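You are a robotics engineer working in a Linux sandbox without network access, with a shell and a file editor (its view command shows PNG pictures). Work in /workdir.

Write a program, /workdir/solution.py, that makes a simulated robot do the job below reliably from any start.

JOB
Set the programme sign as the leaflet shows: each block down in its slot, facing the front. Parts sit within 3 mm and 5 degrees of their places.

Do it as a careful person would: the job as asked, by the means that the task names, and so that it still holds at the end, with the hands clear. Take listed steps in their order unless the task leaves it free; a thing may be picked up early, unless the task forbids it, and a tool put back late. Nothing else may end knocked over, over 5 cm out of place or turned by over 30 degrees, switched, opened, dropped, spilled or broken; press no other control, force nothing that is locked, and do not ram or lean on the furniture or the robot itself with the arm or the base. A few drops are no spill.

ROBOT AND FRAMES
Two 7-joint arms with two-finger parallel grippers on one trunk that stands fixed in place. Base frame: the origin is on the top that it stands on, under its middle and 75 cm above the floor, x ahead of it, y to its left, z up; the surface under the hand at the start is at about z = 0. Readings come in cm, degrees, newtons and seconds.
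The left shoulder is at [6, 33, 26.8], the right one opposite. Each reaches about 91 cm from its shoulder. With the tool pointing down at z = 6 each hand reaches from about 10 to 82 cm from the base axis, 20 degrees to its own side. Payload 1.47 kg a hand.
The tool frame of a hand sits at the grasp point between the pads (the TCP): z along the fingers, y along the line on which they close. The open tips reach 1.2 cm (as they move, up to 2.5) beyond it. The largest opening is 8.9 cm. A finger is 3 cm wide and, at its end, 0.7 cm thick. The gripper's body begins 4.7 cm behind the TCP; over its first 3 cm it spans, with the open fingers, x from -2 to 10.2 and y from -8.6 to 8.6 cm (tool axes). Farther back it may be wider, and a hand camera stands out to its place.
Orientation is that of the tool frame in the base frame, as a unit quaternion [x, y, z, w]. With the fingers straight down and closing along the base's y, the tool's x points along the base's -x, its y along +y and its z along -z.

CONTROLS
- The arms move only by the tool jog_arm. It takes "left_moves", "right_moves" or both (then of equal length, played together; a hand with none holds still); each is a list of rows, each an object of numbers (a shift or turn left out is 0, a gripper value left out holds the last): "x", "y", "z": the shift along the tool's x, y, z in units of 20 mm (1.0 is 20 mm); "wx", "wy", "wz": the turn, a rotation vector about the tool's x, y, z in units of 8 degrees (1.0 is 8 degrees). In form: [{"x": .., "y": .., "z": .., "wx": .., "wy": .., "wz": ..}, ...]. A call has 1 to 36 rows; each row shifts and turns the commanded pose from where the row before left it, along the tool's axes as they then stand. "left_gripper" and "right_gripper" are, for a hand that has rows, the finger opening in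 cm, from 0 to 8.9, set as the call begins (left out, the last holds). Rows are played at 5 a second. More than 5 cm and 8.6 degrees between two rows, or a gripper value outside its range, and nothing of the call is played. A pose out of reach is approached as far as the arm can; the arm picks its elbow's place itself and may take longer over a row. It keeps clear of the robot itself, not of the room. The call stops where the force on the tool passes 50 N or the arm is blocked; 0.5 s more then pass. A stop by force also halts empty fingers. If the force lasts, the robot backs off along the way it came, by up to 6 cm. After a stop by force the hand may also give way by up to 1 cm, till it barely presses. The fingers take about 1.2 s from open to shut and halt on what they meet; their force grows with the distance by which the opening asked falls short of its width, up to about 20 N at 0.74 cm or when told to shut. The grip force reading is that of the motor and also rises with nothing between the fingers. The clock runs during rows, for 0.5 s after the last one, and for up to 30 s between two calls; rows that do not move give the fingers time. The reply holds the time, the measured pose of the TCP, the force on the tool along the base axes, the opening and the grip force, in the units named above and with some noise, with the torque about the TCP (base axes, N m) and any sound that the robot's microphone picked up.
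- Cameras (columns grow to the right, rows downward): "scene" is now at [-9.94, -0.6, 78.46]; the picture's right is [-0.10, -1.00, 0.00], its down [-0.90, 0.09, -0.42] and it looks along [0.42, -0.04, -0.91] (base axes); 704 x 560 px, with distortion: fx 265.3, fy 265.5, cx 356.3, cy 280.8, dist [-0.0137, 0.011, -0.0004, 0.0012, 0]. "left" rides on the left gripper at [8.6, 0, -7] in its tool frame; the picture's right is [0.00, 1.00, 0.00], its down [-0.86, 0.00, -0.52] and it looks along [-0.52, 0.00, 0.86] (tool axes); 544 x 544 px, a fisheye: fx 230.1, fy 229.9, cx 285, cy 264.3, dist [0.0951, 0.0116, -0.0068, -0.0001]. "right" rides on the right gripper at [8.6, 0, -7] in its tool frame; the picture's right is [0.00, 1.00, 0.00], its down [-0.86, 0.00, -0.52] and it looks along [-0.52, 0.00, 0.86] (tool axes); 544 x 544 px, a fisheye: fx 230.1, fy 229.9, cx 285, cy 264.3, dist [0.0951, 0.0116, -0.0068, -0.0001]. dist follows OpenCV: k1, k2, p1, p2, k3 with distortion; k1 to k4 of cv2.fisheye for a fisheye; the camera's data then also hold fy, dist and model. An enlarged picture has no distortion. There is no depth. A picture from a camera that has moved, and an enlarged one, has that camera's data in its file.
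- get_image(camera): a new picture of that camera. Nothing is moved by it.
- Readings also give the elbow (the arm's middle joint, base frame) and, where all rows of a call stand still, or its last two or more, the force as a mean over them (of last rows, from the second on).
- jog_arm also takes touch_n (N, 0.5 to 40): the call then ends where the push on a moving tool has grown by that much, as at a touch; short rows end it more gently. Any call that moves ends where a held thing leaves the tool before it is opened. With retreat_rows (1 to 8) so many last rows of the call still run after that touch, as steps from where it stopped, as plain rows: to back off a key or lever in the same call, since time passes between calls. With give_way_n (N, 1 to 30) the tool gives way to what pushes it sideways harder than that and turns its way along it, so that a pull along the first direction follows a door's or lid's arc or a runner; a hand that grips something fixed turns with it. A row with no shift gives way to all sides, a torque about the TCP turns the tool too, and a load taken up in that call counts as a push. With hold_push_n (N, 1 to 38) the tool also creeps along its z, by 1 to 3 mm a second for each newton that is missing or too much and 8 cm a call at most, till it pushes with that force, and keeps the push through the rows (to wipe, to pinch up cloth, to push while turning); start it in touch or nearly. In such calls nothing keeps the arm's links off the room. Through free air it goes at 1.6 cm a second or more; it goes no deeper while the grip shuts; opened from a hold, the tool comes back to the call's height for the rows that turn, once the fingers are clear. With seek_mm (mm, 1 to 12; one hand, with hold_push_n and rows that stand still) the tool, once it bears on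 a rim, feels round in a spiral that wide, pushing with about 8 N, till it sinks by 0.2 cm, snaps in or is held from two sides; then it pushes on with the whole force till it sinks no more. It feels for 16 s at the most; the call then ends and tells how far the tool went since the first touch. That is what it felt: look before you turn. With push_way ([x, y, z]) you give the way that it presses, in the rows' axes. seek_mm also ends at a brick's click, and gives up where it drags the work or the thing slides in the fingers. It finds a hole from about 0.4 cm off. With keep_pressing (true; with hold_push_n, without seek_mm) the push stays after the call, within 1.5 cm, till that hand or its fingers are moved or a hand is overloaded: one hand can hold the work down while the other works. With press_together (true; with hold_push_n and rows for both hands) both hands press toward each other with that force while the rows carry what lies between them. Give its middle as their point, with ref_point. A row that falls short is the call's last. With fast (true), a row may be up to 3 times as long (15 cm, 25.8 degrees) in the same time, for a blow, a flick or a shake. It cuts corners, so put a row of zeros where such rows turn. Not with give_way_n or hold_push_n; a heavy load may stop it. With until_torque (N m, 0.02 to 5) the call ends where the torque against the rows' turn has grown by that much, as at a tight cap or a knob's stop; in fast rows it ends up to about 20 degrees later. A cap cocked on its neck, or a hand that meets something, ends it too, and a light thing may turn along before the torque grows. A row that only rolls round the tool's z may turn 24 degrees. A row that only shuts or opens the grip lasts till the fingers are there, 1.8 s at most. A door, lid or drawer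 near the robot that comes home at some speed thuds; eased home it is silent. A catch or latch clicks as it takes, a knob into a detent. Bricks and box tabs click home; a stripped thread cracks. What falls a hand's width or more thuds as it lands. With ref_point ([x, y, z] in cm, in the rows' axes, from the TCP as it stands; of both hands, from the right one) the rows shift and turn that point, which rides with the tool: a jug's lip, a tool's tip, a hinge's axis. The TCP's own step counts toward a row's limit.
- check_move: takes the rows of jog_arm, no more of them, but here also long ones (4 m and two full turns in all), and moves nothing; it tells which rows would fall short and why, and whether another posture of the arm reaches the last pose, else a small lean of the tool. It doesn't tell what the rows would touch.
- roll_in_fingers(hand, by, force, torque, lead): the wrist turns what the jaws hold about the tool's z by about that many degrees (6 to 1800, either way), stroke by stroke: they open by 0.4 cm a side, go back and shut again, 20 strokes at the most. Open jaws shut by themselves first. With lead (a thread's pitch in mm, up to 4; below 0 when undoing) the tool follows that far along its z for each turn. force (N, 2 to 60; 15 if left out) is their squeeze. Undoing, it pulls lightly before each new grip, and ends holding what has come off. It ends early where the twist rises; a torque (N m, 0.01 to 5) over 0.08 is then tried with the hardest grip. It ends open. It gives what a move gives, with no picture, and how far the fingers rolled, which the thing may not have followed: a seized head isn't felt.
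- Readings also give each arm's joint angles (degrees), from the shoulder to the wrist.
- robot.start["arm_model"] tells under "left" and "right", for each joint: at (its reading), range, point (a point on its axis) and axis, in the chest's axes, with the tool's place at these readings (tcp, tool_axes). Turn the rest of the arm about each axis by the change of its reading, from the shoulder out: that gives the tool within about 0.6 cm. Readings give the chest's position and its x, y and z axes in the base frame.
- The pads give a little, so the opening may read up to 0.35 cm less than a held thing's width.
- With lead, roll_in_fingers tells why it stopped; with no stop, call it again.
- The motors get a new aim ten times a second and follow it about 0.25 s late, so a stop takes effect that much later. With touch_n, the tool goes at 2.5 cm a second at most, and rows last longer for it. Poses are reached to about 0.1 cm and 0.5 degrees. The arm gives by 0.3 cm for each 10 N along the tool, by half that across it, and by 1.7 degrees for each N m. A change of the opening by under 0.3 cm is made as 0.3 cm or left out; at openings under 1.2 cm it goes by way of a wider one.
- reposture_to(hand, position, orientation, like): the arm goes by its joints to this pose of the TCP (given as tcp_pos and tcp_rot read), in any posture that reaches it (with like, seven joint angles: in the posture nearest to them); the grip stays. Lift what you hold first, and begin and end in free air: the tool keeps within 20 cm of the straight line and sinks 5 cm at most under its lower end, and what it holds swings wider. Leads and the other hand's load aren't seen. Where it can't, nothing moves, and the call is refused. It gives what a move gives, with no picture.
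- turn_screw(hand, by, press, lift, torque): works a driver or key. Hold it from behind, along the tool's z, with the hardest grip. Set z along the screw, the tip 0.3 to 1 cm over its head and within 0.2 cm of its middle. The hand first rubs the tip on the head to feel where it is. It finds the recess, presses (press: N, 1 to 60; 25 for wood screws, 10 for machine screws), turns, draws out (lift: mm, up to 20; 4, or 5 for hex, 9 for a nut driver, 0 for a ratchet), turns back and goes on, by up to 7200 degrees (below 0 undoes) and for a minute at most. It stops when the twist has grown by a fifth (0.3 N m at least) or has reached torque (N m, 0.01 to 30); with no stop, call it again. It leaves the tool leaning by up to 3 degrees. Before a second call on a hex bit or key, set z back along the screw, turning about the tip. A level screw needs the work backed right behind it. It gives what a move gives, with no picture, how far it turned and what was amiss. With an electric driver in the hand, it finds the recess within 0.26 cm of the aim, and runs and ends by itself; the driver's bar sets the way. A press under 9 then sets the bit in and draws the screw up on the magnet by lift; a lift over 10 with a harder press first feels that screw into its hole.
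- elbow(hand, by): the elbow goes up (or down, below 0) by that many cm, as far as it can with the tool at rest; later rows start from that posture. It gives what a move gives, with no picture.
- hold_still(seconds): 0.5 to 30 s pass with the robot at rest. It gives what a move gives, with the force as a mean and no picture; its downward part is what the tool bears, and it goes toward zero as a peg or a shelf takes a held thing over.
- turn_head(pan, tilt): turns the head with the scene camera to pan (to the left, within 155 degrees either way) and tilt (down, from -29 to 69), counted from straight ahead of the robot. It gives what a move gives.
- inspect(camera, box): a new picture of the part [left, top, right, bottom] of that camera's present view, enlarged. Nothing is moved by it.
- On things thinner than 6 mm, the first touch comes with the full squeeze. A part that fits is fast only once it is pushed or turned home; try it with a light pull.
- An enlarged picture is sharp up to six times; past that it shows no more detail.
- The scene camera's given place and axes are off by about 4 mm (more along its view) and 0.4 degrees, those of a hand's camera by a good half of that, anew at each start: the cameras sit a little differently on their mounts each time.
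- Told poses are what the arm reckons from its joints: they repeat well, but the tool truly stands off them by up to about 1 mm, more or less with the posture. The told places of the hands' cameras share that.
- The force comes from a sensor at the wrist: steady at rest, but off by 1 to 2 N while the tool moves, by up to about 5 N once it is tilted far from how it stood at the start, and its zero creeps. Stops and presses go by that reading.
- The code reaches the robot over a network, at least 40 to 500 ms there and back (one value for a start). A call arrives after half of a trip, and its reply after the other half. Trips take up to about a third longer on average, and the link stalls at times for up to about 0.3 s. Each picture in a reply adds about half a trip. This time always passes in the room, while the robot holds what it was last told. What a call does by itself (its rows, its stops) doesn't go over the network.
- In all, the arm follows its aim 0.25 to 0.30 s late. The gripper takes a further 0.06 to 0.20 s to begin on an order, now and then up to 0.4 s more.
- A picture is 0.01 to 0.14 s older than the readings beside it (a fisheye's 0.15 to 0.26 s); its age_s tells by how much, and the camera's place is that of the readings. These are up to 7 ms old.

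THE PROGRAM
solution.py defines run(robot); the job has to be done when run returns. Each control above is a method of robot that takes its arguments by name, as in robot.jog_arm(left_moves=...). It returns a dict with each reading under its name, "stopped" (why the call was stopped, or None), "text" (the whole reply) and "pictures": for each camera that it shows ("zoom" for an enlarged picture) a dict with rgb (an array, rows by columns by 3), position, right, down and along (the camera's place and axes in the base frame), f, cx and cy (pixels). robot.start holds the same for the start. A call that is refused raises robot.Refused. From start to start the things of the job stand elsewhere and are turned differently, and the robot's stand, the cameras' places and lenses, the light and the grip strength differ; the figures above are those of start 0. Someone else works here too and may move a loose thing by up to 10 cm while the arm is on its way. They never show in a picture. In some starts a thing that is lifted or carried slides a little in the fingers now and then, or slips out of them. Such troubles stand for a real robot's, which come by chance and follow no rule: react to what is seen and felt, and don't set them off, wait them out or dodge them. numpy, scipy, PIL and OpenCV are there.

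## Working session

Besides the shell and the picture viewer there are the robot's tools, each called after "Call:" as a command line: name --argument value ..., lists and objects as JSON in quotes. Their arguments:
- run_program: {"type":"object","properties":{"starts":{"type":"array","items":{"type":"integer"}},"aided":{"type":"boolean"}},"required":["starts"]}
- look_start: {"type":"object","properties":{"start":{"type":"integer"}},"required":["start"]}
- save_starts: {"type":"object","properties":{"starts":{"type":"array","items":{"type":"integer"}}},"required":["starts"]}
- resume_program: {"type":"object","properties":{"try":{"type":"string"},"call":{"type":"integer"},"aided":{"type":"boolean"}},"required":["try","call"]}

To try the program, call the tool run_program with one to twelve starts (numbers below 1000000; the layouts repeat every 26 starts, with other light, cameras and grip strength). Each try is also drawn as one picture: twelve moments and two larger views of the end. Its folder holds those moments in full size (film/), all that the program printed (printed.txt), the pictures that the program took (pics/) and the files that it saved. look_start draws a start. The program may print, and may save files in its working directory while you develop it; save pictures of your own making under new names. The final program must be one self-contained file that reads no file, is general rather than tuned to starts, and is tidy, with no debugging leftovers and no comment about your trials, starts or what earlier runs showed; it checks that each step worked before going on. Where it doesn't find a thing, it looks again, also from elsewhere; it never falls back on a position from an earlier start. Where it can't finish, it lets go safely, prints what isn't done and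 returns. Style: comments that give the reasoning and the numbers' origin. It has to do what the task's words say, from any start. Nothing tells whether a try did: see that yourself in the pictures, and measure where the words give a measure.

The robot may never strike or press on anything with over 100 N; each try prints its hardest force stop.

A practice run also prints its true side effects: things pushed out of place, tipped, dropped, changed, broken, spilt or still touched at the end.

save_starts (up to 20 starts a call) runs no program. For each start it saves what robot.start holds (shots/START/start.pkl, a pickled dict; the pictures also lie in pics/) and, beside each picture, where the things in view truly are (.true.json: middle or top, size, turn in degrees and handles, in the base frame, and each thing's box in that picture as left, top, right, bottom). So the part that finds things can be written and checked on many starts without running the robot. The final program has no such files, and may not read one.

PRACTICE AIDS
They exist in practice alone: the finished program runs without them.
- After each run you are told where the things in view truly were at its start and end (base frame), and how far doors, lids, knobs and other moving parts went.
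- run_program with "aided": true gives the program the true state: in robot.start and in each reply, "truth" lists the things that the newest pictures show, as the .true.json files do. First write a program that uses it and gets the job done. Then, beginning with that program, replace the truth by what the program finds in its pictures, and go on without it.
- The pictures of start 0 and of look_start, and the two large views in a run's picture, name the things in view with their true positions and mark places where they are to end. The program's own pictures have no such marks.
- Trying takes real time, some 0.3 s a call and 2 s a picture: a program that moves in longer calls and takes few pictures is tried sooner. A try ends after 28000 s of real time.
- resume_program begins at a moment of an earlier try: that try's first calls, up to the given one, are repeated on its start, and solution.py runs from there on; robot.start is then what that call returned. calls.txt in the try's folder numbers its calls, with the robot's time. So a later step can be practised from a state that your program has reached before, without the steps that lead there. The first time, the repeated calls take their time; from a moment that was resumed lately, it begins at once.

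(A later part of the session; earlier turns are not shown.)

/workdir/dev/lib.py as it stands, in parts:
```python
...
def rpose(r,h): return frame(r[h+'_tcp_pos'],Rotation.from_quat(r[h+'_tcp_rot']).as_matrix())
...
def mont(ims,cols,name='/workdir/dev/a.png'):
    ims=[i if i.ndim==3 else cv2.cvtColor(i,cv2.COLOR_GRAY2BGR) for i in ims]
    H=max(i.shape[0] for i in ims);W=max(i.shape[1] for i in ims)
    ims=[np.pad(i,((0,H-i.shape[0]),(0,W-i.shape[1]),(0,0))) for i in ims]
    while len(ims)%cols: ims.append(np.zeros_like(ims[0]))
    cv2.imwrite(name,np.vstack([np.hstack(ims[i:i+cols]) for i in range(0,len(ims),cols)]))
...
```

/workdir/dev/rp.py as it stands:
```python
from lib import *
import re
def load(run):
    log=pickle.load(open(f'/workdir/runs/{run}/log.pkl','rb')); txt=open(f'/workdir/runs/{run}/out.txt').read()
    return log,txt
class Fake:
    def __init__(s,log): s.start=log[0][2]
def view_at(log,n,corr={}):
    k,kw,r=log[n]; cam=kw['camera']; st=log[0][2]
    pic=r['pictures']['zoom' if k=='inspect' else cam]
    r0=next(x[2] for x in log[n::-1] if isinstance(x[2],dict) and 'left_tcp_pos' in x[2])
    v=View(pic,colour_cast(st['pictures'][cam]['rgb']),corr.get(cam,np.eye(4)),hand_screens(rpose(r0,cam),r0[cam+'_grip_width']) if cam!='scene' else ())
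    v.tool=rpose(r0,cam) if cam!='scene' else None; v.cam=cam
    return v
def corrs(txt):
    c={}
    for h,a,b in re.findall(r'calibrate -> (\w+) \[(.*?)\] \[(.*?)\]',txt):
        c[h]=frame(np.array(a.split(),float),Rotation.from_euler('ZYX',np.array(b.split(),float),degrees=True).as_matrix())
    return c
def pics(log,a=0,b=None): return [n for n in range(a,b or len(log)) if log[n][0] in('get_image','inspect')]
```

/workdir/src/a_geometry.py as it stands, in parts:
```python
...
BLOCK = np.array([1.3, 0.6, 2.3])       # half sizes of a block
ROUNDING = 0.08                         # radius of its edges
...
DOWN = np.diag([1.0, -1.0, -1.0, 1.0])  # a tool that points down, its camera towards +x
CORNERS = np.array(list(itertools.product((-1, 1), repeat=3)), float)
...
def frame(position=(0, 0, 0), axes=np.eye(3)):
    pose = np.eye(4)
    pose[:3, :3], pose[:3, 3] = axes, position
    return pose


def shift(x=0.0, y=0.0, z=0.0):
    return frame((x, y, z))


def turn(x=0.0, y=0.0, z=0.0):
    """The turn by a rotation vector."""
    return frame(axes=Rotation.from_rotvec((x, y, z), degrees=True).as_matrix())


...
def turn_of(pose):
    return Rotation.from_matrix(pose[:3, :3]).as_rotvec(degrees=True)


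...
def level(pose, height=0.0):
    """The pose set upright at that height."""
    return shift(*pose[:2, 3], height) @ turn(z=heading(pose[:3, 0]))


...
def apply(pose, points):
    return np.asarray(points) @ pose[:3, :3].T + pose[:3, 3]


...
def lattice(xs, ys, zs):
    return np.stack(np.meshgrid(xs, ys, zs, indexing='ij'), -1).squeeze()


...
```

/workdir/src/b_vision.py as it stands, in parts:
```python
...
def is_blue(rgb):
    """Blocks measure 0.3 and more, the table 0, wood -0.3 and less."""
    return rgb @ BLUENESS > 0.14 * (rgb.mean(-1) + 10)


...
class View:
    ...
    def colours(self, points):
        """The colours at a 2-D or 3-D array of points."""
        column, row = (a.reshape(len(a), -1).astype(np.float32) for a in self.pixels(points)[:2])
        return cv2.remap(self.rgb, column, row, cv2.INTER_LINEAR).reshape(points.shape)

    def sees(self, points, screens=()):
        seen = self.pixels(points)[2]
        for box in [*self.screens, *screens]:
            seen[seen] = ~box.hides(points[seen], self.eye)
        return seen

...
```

```bash
cd /workdir && for s in 1 2 7 18; do echo == $s; grep find_held runs/014_start$s/out.txt | sed 's/find_held//; s/true //; s/ block//' | cut -c1-170; done | awk '{print}' | grep -E "==|\[ *-?[0-9.]+ +-?[1-9][0-9.]* +-?[0-9.]+ *\] q|tilt [2-9]|tilt [1-9][0-9]"; for s in 1 2 7 18; do grep -c find_held runs/014_start$s/out.txt;  grep -c SEEK runs/014_start$s/out.txt; done;  grep -B8 -A3 "did not get" runs/014_start7/out.txt | cut -c1-200 | head -30
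```

```text
== 1
#140 t208  d [-0.22  0.04  0.18] [ 0.04  1.6  -0.02] q [0.86 0.89 0.93 0.79 0.89] | number one [23.5, -0.8, 10.3] yaw -100.0 tilt 0 est [23.48 -0.96 10.1 ]
#164 t242  d [-0.24  0.05  0.21] [ 0.04  1.69 -0.02] q [0.86 0.93 0.96 0.61 0.89] | number one [22.8, -4.0, 10.3] yaw -99.0 tilt 0 est [22.87 -4.16 10.08]
#198 t294  d [-0.17  0.03  0.11] [ 0.02  1.81 -0.01] q [0.75 0.86 0.79 0.79 0.82] | colon [22.5, -7.0, 11.1] yaw -99.0 tilt 1 est [22.5  -7.11 10.88]
#232 t344  d [-0.19  0.05  0.18] [-0.    1.02  0.  ] q [0.79 0.89 0.89 0.79 0.89] | colon [22.9, -3.9, 10.8] yaw -100.0 tilt 0 est [22.92 -3.61 10.65]
#257 t383  d [-0.2   0.04  0.18] [ 0.04  1.55 -0.02] q [0.89 0.96 0.96 0.71 0.96]  est [ 22.02 -10.02  10.82]
== 2
#92 t159  d [-0.32  0.04  0.22] [ 0.01  4.73 -0.01] q [0.86 0.82 0.93 0.64 0.82] | letter e [27.0, 5.3, 10.4] yaw -93.0 tilt 0 est [26.98  5.07 10.11]
#258 t455  d [-0.21  0.06  0.13] [ 0.02  1.72 -0.01] q [0.89 1.   1.   0.68 1.  ] | number one [26.6, -0.6, 10.3] yaw -92.0 tilt 0 est [26.6  -0.71 10.16]
#403 t694  d [-0.19  0.03  0.28] [ 0.01  1.24 -0.01] q [0.75 0.89 0.89 0.82 0.89] | letter a [26.8, 5.6, 13.4] yaw -92.0 tilt 0 est [26.76  5.45 13.21]
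#426 t732  d [-0.29  0.05  0.53] [ 0.01  1.03 -0.01] q [0.71 0.79 0.86 0.89 0.79] | letter l [27.0, 5.4, 13.4] yaw -92.0 tilt 0 est [27.    5.09 13.09]
#616 t1070  d [-0.17  0.05  0.13] [ 0.03  1.88 -0.01] q [0.93 1.   1.   0.64 1.  ] | number nine [26.2, -3.5, 13.7] yaw -92.0 tilt 0 est [26.27 -3.66 13.51]
#641 t1112  d [-0.19  0.05  0.17] [ 0.02  1.45 -0.01] q [0.86 0.96 0.96 0.68 0.96] | colon [26.4, -6.8, 13.8] yaw -93.0 tilt 1 est [26.38 -6.91 13.56]
#806 t1411  d [-0.21  0.05  0.55] [ 0.02  1.73 -0.01] q [0.79 0.89 0.89 0.71 0.61]  est [ 26.11 -13.02  13.12]
== 7
#393 t628  d [-0.29  0.05  0.29] [ 0.02  5.68 -0.01] q [0.86 0.86 0.93 0.61 0.86] | letter a [21.0, 13.8, 10.4] yaw -90.0 tilt 0 est [21.08 13.52 10.05]
#613 t987  d [-0.16  0.05  0.17] [ 0.02  1.54 -0.01] q [0.86 0.96 0.96 0.57 0.96] | colon [21.2, 1.8, 13.7] yaw -89.0 tilt 0 est [21.28  1.64 13.49]
== 18
#165 t232  d [-0.1   0.08  0.24] [ 0.01  1.93 -0.  ] q [0.75 0.82 0.86 0.82 0.82] | number one [22.7, -0.1, 10.3] yaw -150.0 tilt 1 est [22.68 -0.29 10.09]
#335 t466  d [-0.16  0.02  0.45] [-0.    1.59  0.  ] q [0.71 0.82 0.86 0.75 0.82] | letter l [27.9, 2.9, 13.4] yaw -151.0 tilt 0 est [27.82  2.77 13.24]
#359 t501  d [-0.26  0.04  1.27] [ 0.02  1.26 -0.  ] q [0.64 0.64 0.64 0.71 0.64] | letter k [28.0, 3.1, 13.6] yaw -150.0 tilt 0 est [27.8   2.85 12.35]
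#510 t747  d [-0.42  0.09  0.67] [0.   2.56 0.  ] q [0.57 0.57 0.68 0.64 0.64]  est [11.73 -6.24 12.98]
8
4
17
9
15
10
17
14
   #195 chk right: row 1, 2 (row 1: the arm would meet the other arm; short by 9.0 cm and 0.0 degrees; no clear posture reaches the last pose from here; it does with the to
   #197 chk right: row 1, 2 (row 1: the arm would meet the other arm; short by 8.1 cm and 0.0 degrees; no clear posture reaches the last pose from here; it does with the to
   #199 chk right: row 1, 2 (row 1: the arm would meet the other arm; short by 6.9 cm and 3.0 degrees; no clear posture reaches the last pose from here; it does with the to
   #201 chk right: row 1, 2 (row 1: the arm would meet the other arm; short by 6.7 cm and 3.0 degrees; no clear posture reaches the last pose from here; it does with the to
   #203 chk right: row 1, 2 (row 1: the arm would meet the other arm; short by 5.2 cm and 4.0 degrees; no clear posture reaches the last pose from here; it does with the to
#203 t312 plan -> (0, 0) T@[17.78 33.93  3.2 ] [-90.4  -0.1   0.1]P q0.85 None
#207 t321 plan -> (0, 7) :@[ 15.9  -26.28   3.2 ] [-90.7   0.   -0. ]P q1.00 ('left', 'w1.2', '[-0.   0.   2.2] [180.   0.   0.]', 'SLOT')
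   #208 extra {'left hand out of reach, approached as far as the arm can': 'row 8 (row 8: the arm would meet the other arm; short by 0.5 cm and 0.0 degrees)'}
!!! SURPRISE the left hand did not get through (None)
   #209 extra {'left hand out of reach, approached as far as the arm can': 'row 1 (row 1: the arm would meet the other arm; short by 2.8 cm and 0.0 degrees)'}
   stand [20.89  9.45 -0.05] [-89.7   0.1   0.1] q0.99
#216 t328 survey -> [20.91  9.37  0.  ] [-89.7   0.    0. ] filled 4 spots 18: L : T T 0 S ? _@[18.21 39.43  3.2 ] [57.7  0.   0. ]P q0.59 _@[ 4.56 -0.4   0.6 ] [146.6  -0.   90. ]F q0.13 A 3 ? 0 : 9 
```

```bash
cd /workdir/dev && cat > v4.py <<'E'
from rp import *
ims=[]
for run,k in (('014_start2',1),('014_start2',2),('014_start1',0),('014_start1',4),('014_start7',3),('014_start18',3)):
    log,txt=load(run); C=corrs(txt)
    n=[int(x) for x in re.findall(r'#(\d+) t\d+ find_held',txt)][k]
    v=view_at(log,n,C); v.screens=[]
    im=np.clip((v.rgb[:,:,::-1]/255)**0.5*255,0,255).astype(np.uint8)
    ims.append(im[30:520,170:380])
mont(ims,6)
E
python3 v4.py
```

```text
(no output)
```

View /workdir/dev/a.png

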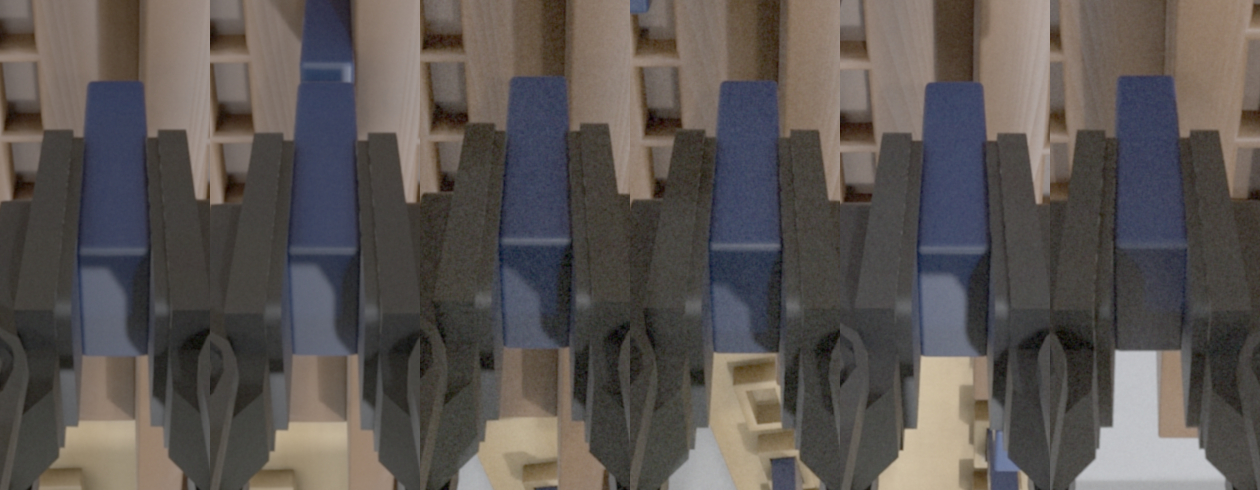

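```bash
cd /workdir/dev && cat > v5.py <<'E'
from rp import *
for run in ('014_start2','014_start7','014_start18'):
    log,txt=load(run); o=[]
    for m in re.finditer(r'#(\d+) t\d+ find_held d \[(.*?)\].*?true (.*?) block \[(.*?)\].*?tilt (\d+) est \[(.*?)\]',txt):
        d=np.array(m[2].split(),float); t=np.array(m[4].split(','),float); e=np.array(m[6].split(),float)
        n=int(m[1]); 
        g=next(i for i in range(n,0,-1) if any(k.endswith('gripper') and v==0 for k,v in log[i][1].items()))
        h='left' if 'left_moves' in log[g][1] else 'right'
        o.append('%s:%s %.2f (f%.0f z%.2f)'%(m[3].split()[-1],h[0],t[2]-e[2]-d[2],log[g][2][h+'_grasp_force'],log[g][2][h+'_tcp_pos'][2]))
    print(run,' | '.join(o))
log,txt=load('014_start18')
for n in range(327,336):
    k,kw,r=log[n]
    if k=='jog_arm': print(n,len(kw['left_moves']),r['t'],r['left_tcp_pos'],r['left_grip_width'],r['left_grasp_force'],r['left_wrist_force'],[ (t['centre'],t['tilt']) for t in r.get('truth',[]) if 'letter l' in t['name']],r['left_joint angles'])
E
python3 v5.py; grep -E "plan ->|chk" ../runs/014_start7/out.txt | head -12 | cut -c1-200
```

```text
014_start2 t:r 0.09 (f28 z5.43) | e:l 0.07 (f28 z5.33) | a:l 0.04 (f28 z5.40) | one:r 0.01 (f28 z5.35) | one:r -0.03 (f28 z5.44) | colon:l 0.02 (f28 z5.36) | zero:r 0.02 (f28 z5.37) | t:l 0.04 (f28 z5.42) | a:l -0.09 (f28 z5.54) | l:l -0.22 (f28 z5.34) | k:r 0.19 (f28 z5.65) | s:l 0.04 (f28 z5.45) | nine:r 0.06 (f28 z5.40) | colon:l 0.07 (f28 z5.36) | three:r 0.00 (f27 z5.38)
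014_start7 e:r 0.01 (f25 z5.67) | a:r -0.02 (f25 z5.67) | one:r 0.04 (f24 z5.39) | one:r 0.02 (f25 z5.39) | colon:l -0.04 (f25 z5.76) | zero:l 0.04 (f24 z5.34) | zero:r 0.04 (f25 z5.36) | a:l 0.06 (f25 z5.35) | l:l -0.01 (f25 z5.39) | k:l 0.08 (f25 z5.65) | s:l 0.07 (f25 z5.42) | nine:l 0.02 (f25 z5.44) | colon:r 0.04 (f25 z5.43) | three:r 0.03 (f25 z5.46)
014_start18 t:l 0.02 (f28 z5.45) | e:l 0.10 (f28 z5.42) | a:l 0.01 (f28 z5.45) | one:r -0.03 (f28 z5.36) | one:r 0.09 (f27 z5.38) | colon:l -0.03 (f27 z5.39) | zero:r 0.04 (f28 z5.45) | t:r 0.02 (f28 z5.43) | a:l 0.01 (f28 z5.35) | l:l -0.29 (f28 z5.40) | k:r -0.02 (f28 z5.36) | s:l 0.02 (f28 z5.44) | nine:r -0.02 (f28 z5.40) | colon:l 0.05 (f28 z5.75) | three:r -0.05 (f28 z5.42)
328 3 454.9 [29.33, 39.02, 8.57] 2.8 0.1 [-0.1, 0.0, 0.1] [([29.3, 39.0, 3.2], 0)] [-15.9, -33.3, 1.7, 172.6, 1.7, 40.7, 72.5]
329 8 457.2 [29.44, 39.05, 5.43] 2.8 0.0 [-0.1, -0.1, 0.0] [([29.3, 39.0, 3.2], 0)] [-15.9, -24.8, 1.8, 174.0, 1.8, 30.8, 71.9]
330 3 458.4 [29.43, 39.03, 5.42] 2.8 0.1 [-0.4, 0.1, 0.2] [([29.3, 39.0, 3.2], 0)] [-16.2, -24.9, 2.5, 174.2, 1.5, 30.7, 73.1]
331 4 460.4 [29.39, 39.03, 5.4] 1.2 27.8 [-0.2, -0.1, 0.0] [([29.4, 39.0, 3.2], 1)] [-16.1, -24.9, 2.5, 174.3, 1.5, 30.7, 73.1]
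333 23 465.7 [27.96, 2.88, 15.92] 1.2 27.7 [-0.5, 0.4, -0.1] [([27.9, 2.9, 13.4], 0)] [18.3, -16.4, 35.0, 142.9, 11.5, 51.0, 74.4]
   #55 chk right: row 1, 2 (row 1: the arm would meet the other arm; short by 8.8 cm and 0.0 degrees; no clear posture reaches the last pose from here; it does with the to
   #57 chk right: row 1, 2 (row 1: the arm would meet the other arm; short by 8.1 cm and 0.0 degrees; no clear posture reaches the last pose from here; it does with the to
   #59 chk right: row 1, 2 (row 1: the arm would meet the other arm; short by 5.4 cm and 2.0 degrees; no clear posture reaches the last pose from here; it does with the to
   #61 chk right: row 1, 2 (row 1: the arm would meet the other arm; short by 5.6 cm and 2.0 degrees; no clear posture reaches the last pose from here; it does with the to
   #63 chk right: row 1, 2 (row 1: the arm would meet the robot's body; short by 3.2 cm and 3.0 degrees; no clear posture reaches the last pose from here; it does with the
   #66 chk left: row 1, 2 (row 1: the arm would meet the robot's body; short by 1.6 cm and 4.0 degrees; no clear posture reaches the last pose from here; it does with the 
   #69 chk right: row 1, 2 (row 1: the arm would meet the robot's body; short by 1.1 cm and 1.0 degrees; no clear posture reaches the last pose from here; it does with the
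#69 t109 plan -> (0, 0) T@[17.78 33.93  3.2 ] [-90.4  -0.1   0.1]P q0.85 None
#72 t111 plan -> (0, 1) E@[25.23 42.69  3.2 ] [-90.8  -0.   -0. ]P q1.00 ('right', 'w1.2', '[1.1 0.  2.5] [180. -15.   0.]', 'SLOT')
   #94 chk right: row 1, 2 (row 1: the arm would meet the other arm; short by 9.0 cm and 0.0 degrees; no clear posture reaches the last pose from here; it does with the to
   #96 chk right: row 1, 2 (row 1: the arm would meet the other arm; short by 8.1 cm and 0.0 degrees; no clear posture reaches the last pose from here; it does with the to
   #98 chk right: row 1, 2 (row 1: the arm would meet the other arm; short by 6.9 cm and 3.0 degrees; no clear posture reaches the last pose from here; it does with the to
```

```bash
cd /workdir/dev && cat > v4.py <<'E'
from rp import *
ims=[]
for run,n in (('014_start18',335),('014_start18',359),('014_start18',510),('014_start2',426),('014_start2',806),('014_start7',393)):
    log,txt=load(run); C=corrs(txt)
    v=view_at(log,n,C); v.screens=[]
    im=np.clip((v.rgb[:,:,::-1]/255)**0.5*255,0,255).astype(np.uint8)
    ims.append(im[10:500,170:380])
mont(ims,6)
E
python3 v4.py
```

```text
(no output)
```

View /workdir/dev/a.png

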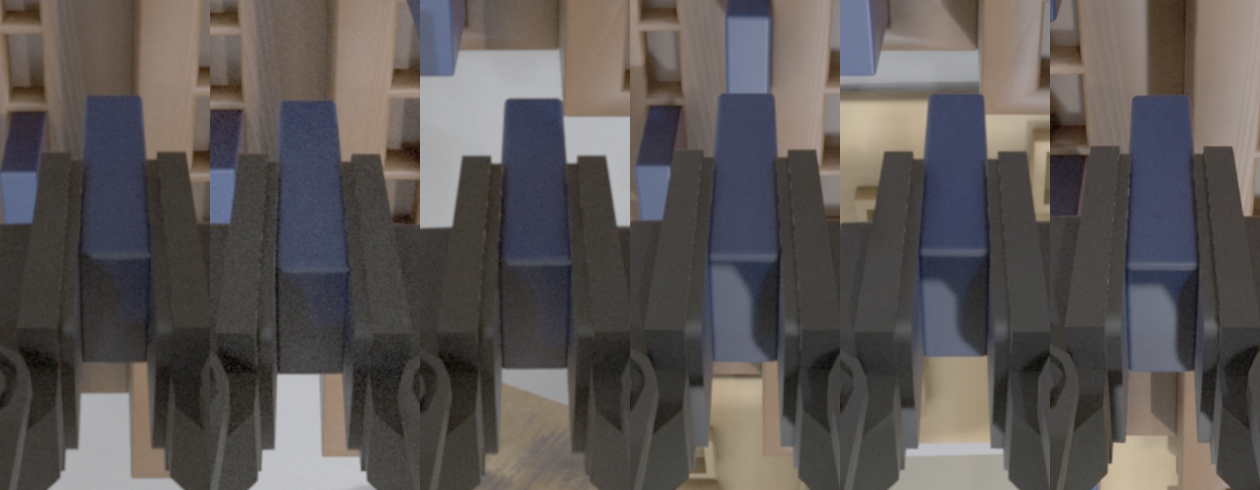

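```bash
cd /workdir/dev && cat > v6.py <<'E'
from rp import *
from scipy.ndimage import maximum_filter1d
def held_pose(view, tool, held):
    eye = apply(inv(tool), view.eye) * (1, 0, 1)
    bearings = np.arange(10, 80, 0.1)
    rays = np.column_stack([-np.sin(np.radians(bearings)), 0 * bearings, np.cos(np.radians(bearings))])
    points = apply(tool, eye + 10 * rays + lattice(0, np.linspace(-0.36, 0.36, 18), 0)[:, None])
    lanes = view.colours(points).reshape(3, 6, -1, 3).mean(1) + 8
    slope = norm(gaussian_filter1d(lanes, 2, axis=1, order=1), axis=2) / lanes.mean(2)
    line = np.clip(slope.min(0) / THR, 0, 1) * view.sees(points[9])
    line = gaussian_filter1d(maximum_filter1d(line, 5), 2)
    blue = np.cumsum(is_blue(lanes[1]))
    slides = lattice(np.arange(-1, 1.01, 0.04), 0, np.arange(-0.8, 2.01, 0.04)).reshape(-1, 3)
    best = []
    for by in range(-20, 21):
        turned = shift(z=1.2) @ turn(y=by) @ shift(z=-1.2) @ held
        way = apply(turned, CORNERS[CORNERS[:, 1] > 0] * (BLOCK - 0.6*ROUNDING)) + slides[:, None] - eye
        at = np.clip((np.degrees(np.arctan2(-way[..., 0], way[..., 2])) - 10) / 0.1, 0, 699).round().astype(int)
        near = at[:, norm(way[0], axis=1).argmin()]
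        score = line[at.min(1)] + line[at.max(1)] + 0.7*line[near] + (blue[at.max(1)] - blue[at.min(1)]) / 200 - 0.5 * norm(slides*(1.5,1,1), axis=1) - 0.04 * abs(by)
        best.append((score.max(), shift(*slides[score.argmax()]) @ turned))
    s,p=max(best,key=lambda b:b[0])
    return p,s,line
data=[]
for run in ('014_start1','014_start2','014_start7','014_start18'):
    log,txt=load(run); C=corrs(txt); g=None
    for l in txt.split('\n'):
        m=re.search(r"plan -> .*'\[(.*?)\] \[(.*?)\]', '",l)
        if m: g=frame(np.array(m[1].split(),float),Rotation.from_euler('ZYX',np.array(m[2].split(),float),degrees=True).as_matrix())@inv(DOWN)
        m=re.search(r'#(\d+) t\d+ find_held',l)
        if m:
            v=view_at(log,int(m[1]),C); v.screens=[]; data.append((run[9:],int(m[1]),v,inv(g)))
if __name__=='__main__':
  rng=np.random.default_rng(0)
  for THR in (0.02,0.04):
    R=[];bad=[];E=[]
    for run,n,v,h in data:
        p,s,line=held_pose(v,v.tool,h); d=np.r_[(p[:3,3]-h[:3,3])[[0,2]],turn_of(p@inv(h))[1],s]; R.append(d)
        if abs(d[1])>.25 or abs(d[2])>2 or abs(d[0])>.3: bad.append((run,n,d))
        e=shift(rng.uniform(-.4,.4),0,1.2-rng.uniform(0,1.2))@turn(y=rng.uniform(-10,10))@shift(z=-1.2)
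        p2,s2,_=held_pose(v,v.tool,e@h); E.append(np.r_[(p2[:3,3]-p[:3,3])[[0,2]],turn_of(p2@inv(p))[1]])
    R=np.array(R);E=np.array(E); print(THR,R.mean(0),R.std(0),R.min(0)); print(bad); print('synthetic',np.percentile(abs(E),(50,80,90,100),axis=0).T)
E
time python3 v6.py
```

```text
0.02 [0.01 0.02 0.02 3.67] [0.03 0.06 0.13 0.18] [-0.04 -0.08 -0.    3.29]
[('2', 806, array([0.04, 0.28, 0.  , 3.63]))]
synthetic [[ 0.16  0.27  0.3   0.46]
 [ 0.19  0.3   0.32  0.84]
 [ 2.51  3.23  4.95 11.54]]
0.04 [0.02 0.01 0.11 3.65] [0.05 0.06 0.55 0.18] [-0.04 -0.12 -0.    3.28]
[('2', 234, array([ 0.27, -0.12,  4.  ,  3.46]))]
synthetic [[0.16 0.26 0.29 0.64]
 [0.17 0.28 0.33 1.11]
 [1.99 3.05 3.56 9.98]]
real	0m7.874s
user	0m7.737s
sys	0m0.316s
```

```bash
cd /workdir/dev && cat > v7.py <<'E'
from v6 import *
def held_pose(view, tool, held):
    eye = apply(inv(tool), view.eye) * (1, 0, 1)
    bearings = np.radians(np.arange(0, 90, 0.1))
    rays = np.column_stack([-np.sin(bearings), 0 * bearings, np.cos(bearings)])
    points = apply(tool, eye + 10 * rays + lattice(0, np.linspace(-0.36, 0.36, 18), 0)[:, None])
    lanes = view.colours(points).reshape(3, 6, -1, 3).mean(1) + 8
    slope = norm(gaussian_filter1d(lanes, 2, axis=1, order=1), axis=2) / lanes.mean(2)
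    line = gaussian_filter1d(np.minimum(slope.min(0) / THR, 1) * view.sees(points[9]), SG)
    blue = np.cumsum(is_blue(lanes[1]))
    slides = lattice(np.arange(-1, 1.01, 0.04), 0, np.arange(-0.8, 2.01, 0.04)).reshape(-1, 3)
    best = []
    for by in range(-20, 21):
        turned = shift(z=1.2) @ turn(y=by) @ shift(z=-1.2) @ held
        way = apply(turned, CORNERS[CORNERS[:, 1] > 0] * (BLOCK - RD)) + slides[:, None] - eye
        at = np.searchsorted(bearings, np.arctan2(-way[..., 0], way[..., 2]))
        first, last, near = at.min(1), at.max(1), at[:, norm(way[0], axis=1).argmin()]
        moved = np.hypot(norm(slides*(1.5,1,1), axis=1), by / 10)
        score = line[first] + line[last] + line[near] + (blue[last] - blue[first]) / 200 - W * moved + 0.3*(moved<0.3)
        best.append((score.max(), moved[score.argmax()], shift(*slides[score.argmax()]) @ turned))
    s,m,p=max(best,key=lambda b:b[0])
    return p,s,m
for THR,SG,RD,W in ((0.02,3,0.05,0.2),(0.02,3,0.07,0.2),(0.03,3,0.05,0.2),(0.02,3,0.05,0.1),(0.02,4,0.04,0.15)):
    R=[];bad=[];E=[];rng=np.random.default_rng(0)
    for run,n,v,h in data:
        p,s,m=held_pose(v,v.tool,h); d=np.r_[(p[:3,3]-h[:3,3])[[0,2]],turn_of(p@inv(h))[1],s]; R.append(d)
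        if m>=0.3: bad.append((run,n,d)); continue
        e=shift(rng.uniform(-.4,.4),0,1.2-rng.uniform(0,1.2))@turn(y=rng.uniform(-10,10))@shift(z=-1.2)
        p2,s2,_=held_pose(v,v.tool,e@h); f=(0,0,-2.3); E.append(np.r_[(apply(p2,f)-apply(h,f))[[0,2]],turn_of(p2@inv(h))[1]])
    R=np.array(R);E=np.array(E); print(THR,SG,RD,W,R.mean(0),R.std(0),bad); print('  synthetic',E.mean(0),np.percentile(abs(E),(50,90,100),axis=0).T.ravel())
E
time python3 v7.py
```

```text
0.02 3 0.05 0.2 [0.03 0.02 0.42 4.1 ] [0.08 0.09 0.65 0.16] [('2', 234, array([ 0.49, -0.32,  3.  ,  3.78]))]
  synthetic [ 0.14 -0.07  0.82] [ 0.08  0.3   1.43  0.07  0.21  1.64  0.65  2.29 15.14]
0.02 3 0.07 0.2 [ 0.08 -0.04  0.89  4.08] [0.09 0.1  0.61 0.16] [('2', 234, array([ 0.57, -0.4 ,  3.  ,  3.75]))]
  synthetic [ 0.19 -0.13  0.84] [ 0.15  0.3   1.51  0.13  0.24  1.72  0.83  1.88 15.14]
0.03 3 0.05 0.2 [0.03 0.02 0.63 4.  ] [0.08 0.08 0.69 0.17] [('2', 234, array([ 0.49, -0.32,  3.  ,  3.62]))]
  synthetic [ 0.14 -0.07  0.96] [ 0.08  0.3   1.43  0.07  0.21  1.64  0.87  2.45 15.14]
0.02 3 0.05 0.1 [0.03 0.02 0.56 4.11] [0.09 0.09 0.62 0.15] [('2', 234, array([ 0.49, -0.32,  3.  ,  3.86]))]
  synthetic [ 0.17 -0.11  1.37] [ 0.07  0.44  1.47  0.07  0.34  1.74  0.76  2.45 19.74]
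0.02 4 0.04 0.15 [0.01 0.04 0.46 3.91] [0.06 0.09 0.59 0.16] []
  synthetic [ 0.09 -0.01  0.73] [ 0.07  0.24  1.47  0.1   0.24  1.    0.72  2.33 11.04]
real	0m24.620s
user	0m24.548s
sys	0m0.264s
```

```bash
cd /workdir/dev && cat > v8.py <<'E'
from rp import *
import sys
for run in sys.argv[1:]:
    log,txt=load(run); o={'left':[],'right':[]}
    for n,(k,kw,r) in enumerate(log):
        if 'seek_mm' in kw:
            h='left' if 'left_moves' in kw else 'right'; a=rpose(log[n-1][2],h); d=(inv(level(a))@rpose(r,h))[:3,3]; d[2]-=a[2,3]; d[1]*=-1
            o[h].append('%.2f,%.2f%s'%(d[0],d[1],'' if d[2]<-0.8 else '(z%.2f #%d)'%(d[2],n)))
    print(run,o)
E
python3 v8.py 014_start1 014_start2 014_start7 014_start18; grep -h check_seated ../runs/014*/out.txt | awk '{print $NF}' | sort | uniq -c | head -5; grep -v "feel ->" ../runs/014_start1/out.txt | cut -c1-210 | awk '/^#16[0-9]/{f=1} f{print; n++} n>36{exit}'
```

```text
014_start1 {'left': ['0.05,-0.13', '-0.07,-0.03', '-0.13,-0.03'], 'right': ['-0.13,-0.01']}
014_start2 {'left': ['-0.12,-0.04', '-0.13,-0.06'], 'right': ['-0.07,-0.03', '-0.15,-0.05', '-0.14,-0.02', '-0.08,0.03', '-0.21,-0.01', '-0.21,-0.03', '-0.09,0.08']}
014_start7 {'left': ['0.04,0.12', '-0.11,-0.04', '0.03,-0.07', '0.02,-0.12'], 'right': ['-0.03,0.03', '-0.04,-0.02', '-0.12,-0.01', '-0.12,-0.05', '-0.18,-0.05', '-0.02,-0.03']}
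014_start18 {'left': ['-0.04,0.09', '-0.06,-0.01', '-0.05,-0.04', '0.03,-0.01', '-0.04,-0.03', '-0.18,-0.02', '-0.09,0.11', '-0.12,0.15'], 'right': ['-0.16,0.01', '-0.08,0.08', '-0.11,0.04', '-0.11,0.05', '-0.12,0.07', '-0.11,0.11']}
     48 q1.00
#160 t237 pick -> 1@[ 35.47 -35.43   3.2 ] [-88.8   0.1   0.1]P q1.00 w1.20 | true number one block [35.5, -35.5, 3.2] yaw -89.0 tilt 0
   stand [23.54  0.68 -0.02] [-99.5  -0.1   0. ] q1.00
#164 t242 find_held d [-0.24  0.05  0.21] [ 0.04  1.69 -0.02] q [0.86 0.93 0.96 0.61 0.89] | true number one block [22.8, -4.0, 10.3] yaw -99.0 tilt 0 est [22.87 -4.16 10.08]
!!! SURPRISE there is no place to set the block down
!!! SURPRISE there is no place to set the block down
   #165 jog  TOUCH [22.88, -3.9, 9.32] [-0.7, -1.2, 1.8] 1.2 {}
   stand [23.49  0.71  0.02] [-99.5  -0.1   0. ] q1.00
#174 t253 survey -> [23.54  0.68  0.  ] [-99.5   0.    0. ] filled 4 spots 24: : K S T ? ? 0 L 1@[23.69 -4.03  3.2 ] [-100.2   -0.    -0.1]F q1.00 A ? 3 : 0 0 9
#174 t253 examine 1@[23.69 -4.03  3.2 ] [-100.2   -0.    -0.1]F q1.00
#177 t261 view_from -> [23.69 -4.03  3.2 ] az 170 ('right', '[16.81 -7.8  14.28] [134.7   0.  179.7]')
#178 t261 view_from -> [23.69 -4.03  3.2 ] az 350 None
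#182 t269 view_from -> [23.69 -4.03  3.2 ] az 260 ('right', '[17.88 -9.13 14.28] [-65.1   0.1 179.9]')
#183 t269 examine -> 1@[22.86 -3.86  5.07] [-99.3   0.2   0.4]F q0.91 | true number one block [22.9, -3.9, 5.1] yaw -100.0 tilt 0
#183 t269 plan -> (0, 6) 1@[22.86 -3.86  5.07] [-99.3   0.2   0.4]F q0.91 None
#188 t280 plan -> (0, 7) :@[ 20.42 -35.91   3.2 ] [-87.4   0.   -0. ]P q0.96 ('left', 'w1.2', '[-0.   0.   2.2] [180.   0.   0.]', 'SLOT')
#194 t290 pick -> :@[ 20.55 -36.02   3.2 ] [-87.7   0.   -0. ]P q0.96 w1.20 | true colon block [20.5, -36.0, 3.2] yaw -88.0 tilt 1
   stand [23.58  0.71  0.03] [-99.7  -0.1   0.2] q0.97
#198 t294 find_held d [-0.17  0.03  0.11] [ 0.02  1.81 -0.01] q [0.75 0.86 0.79 0.79 0.82] | true colon block [22.5, -7.0, 11.1] yaw -99.0 tilt 1 est [22.5  -7.11 10.88]
!!! SURPRISE there is no place to set the block down
!!! SURPRISE there is no place to set the block down
   #199 jog  TOUCH [22.58, -6.93, 11.09] [0.6, 0.1, -0.2] 1.2 {}
   stand [23.54  0.69 -0.  ] [-99.5  -0.1   0. ] q0.99
#208 t305 survey -> [23.58  0.71  0.  ] [-99.7   0.    0. ] filled 4 spots 23: : K S ? ? 0 T L :@[ 20.8  -10.58   2.2 ] [  82.    89.9 -135.7]F q0.92 1@[23.71 -4.    3.2 ] [-100.5   -0.    -0.1]F q1.00 A ? 3 0 
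#208 t305 examine :@[ 20.8  -10.58   2.2 ] [  82.    89.9 -135.7]F q0.92
#208 t305 view_from -> [ 20.8  -10.58   2.2 ] az 128 None
#208 t305 view_from -> [ 20.8  -10.58   2.2 ] az 308 None
#208 t305 view_from -> [ 20.8  -10.58   2.2 ] az 218 None
#208 t305 view_from -> [ 20.8  -10.58   2.2 ] az 398 None
#208 t305 examine -> :@[ 20.8  -10.58   2.2 ] [  82.    89.9 -135.7]F q0.92 REMOVED | true colon block [20.0, -10.4, 4.1] yaw -174.0 tilt 90
#208 t305 examine 1@[23.71 -4.    3.2 ] [-100.5   -0.    -0.1]F q1.00
#211 t314 view_from -> [23.71 -4.    3.2 ] az 170 ('right', '[16.93 -7.75 14.35] [ 134.4    0.  -179.9]')
#212 t314 view_from -> [23.71 -4.    3.2 ] az 350 None
#216 t322 view_from -> [23.71 -4.    3.2 ] az 260 ('right', '[17.82 -9.06 14.26] [-65.3  -0.1 179.9]')
#217 t322 examine -> 1@[22.86 -3.87  5.1 ] [-99.6   0.2   0.6]F q0.91 | true number one block [22.9, -3.9, 5.1] yaw -100.0 tilt 0
#217 t322 plan -> (0, 6) 1@[22.86 -3.87  5.1 ] [-99.6   0.2   0.6]F q0.91 None
#222 t331 plan -> (0, 7) :@[28.51 22.23  3.2 ] [-89.4   0.   -0. ]P q1.00 ('left', 'w1.2', '[-0.   0.   2.2] [ 0. -0.  0.]', 'SLOT')
#228 t340 pick -> :@[28.38 22.36  3.2 ] [-89.4  -0.    0. ]P q1.00 w1.20 | true colon block [28.4, 22.2, 3.2] yaw -89.0 tilt 1
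```

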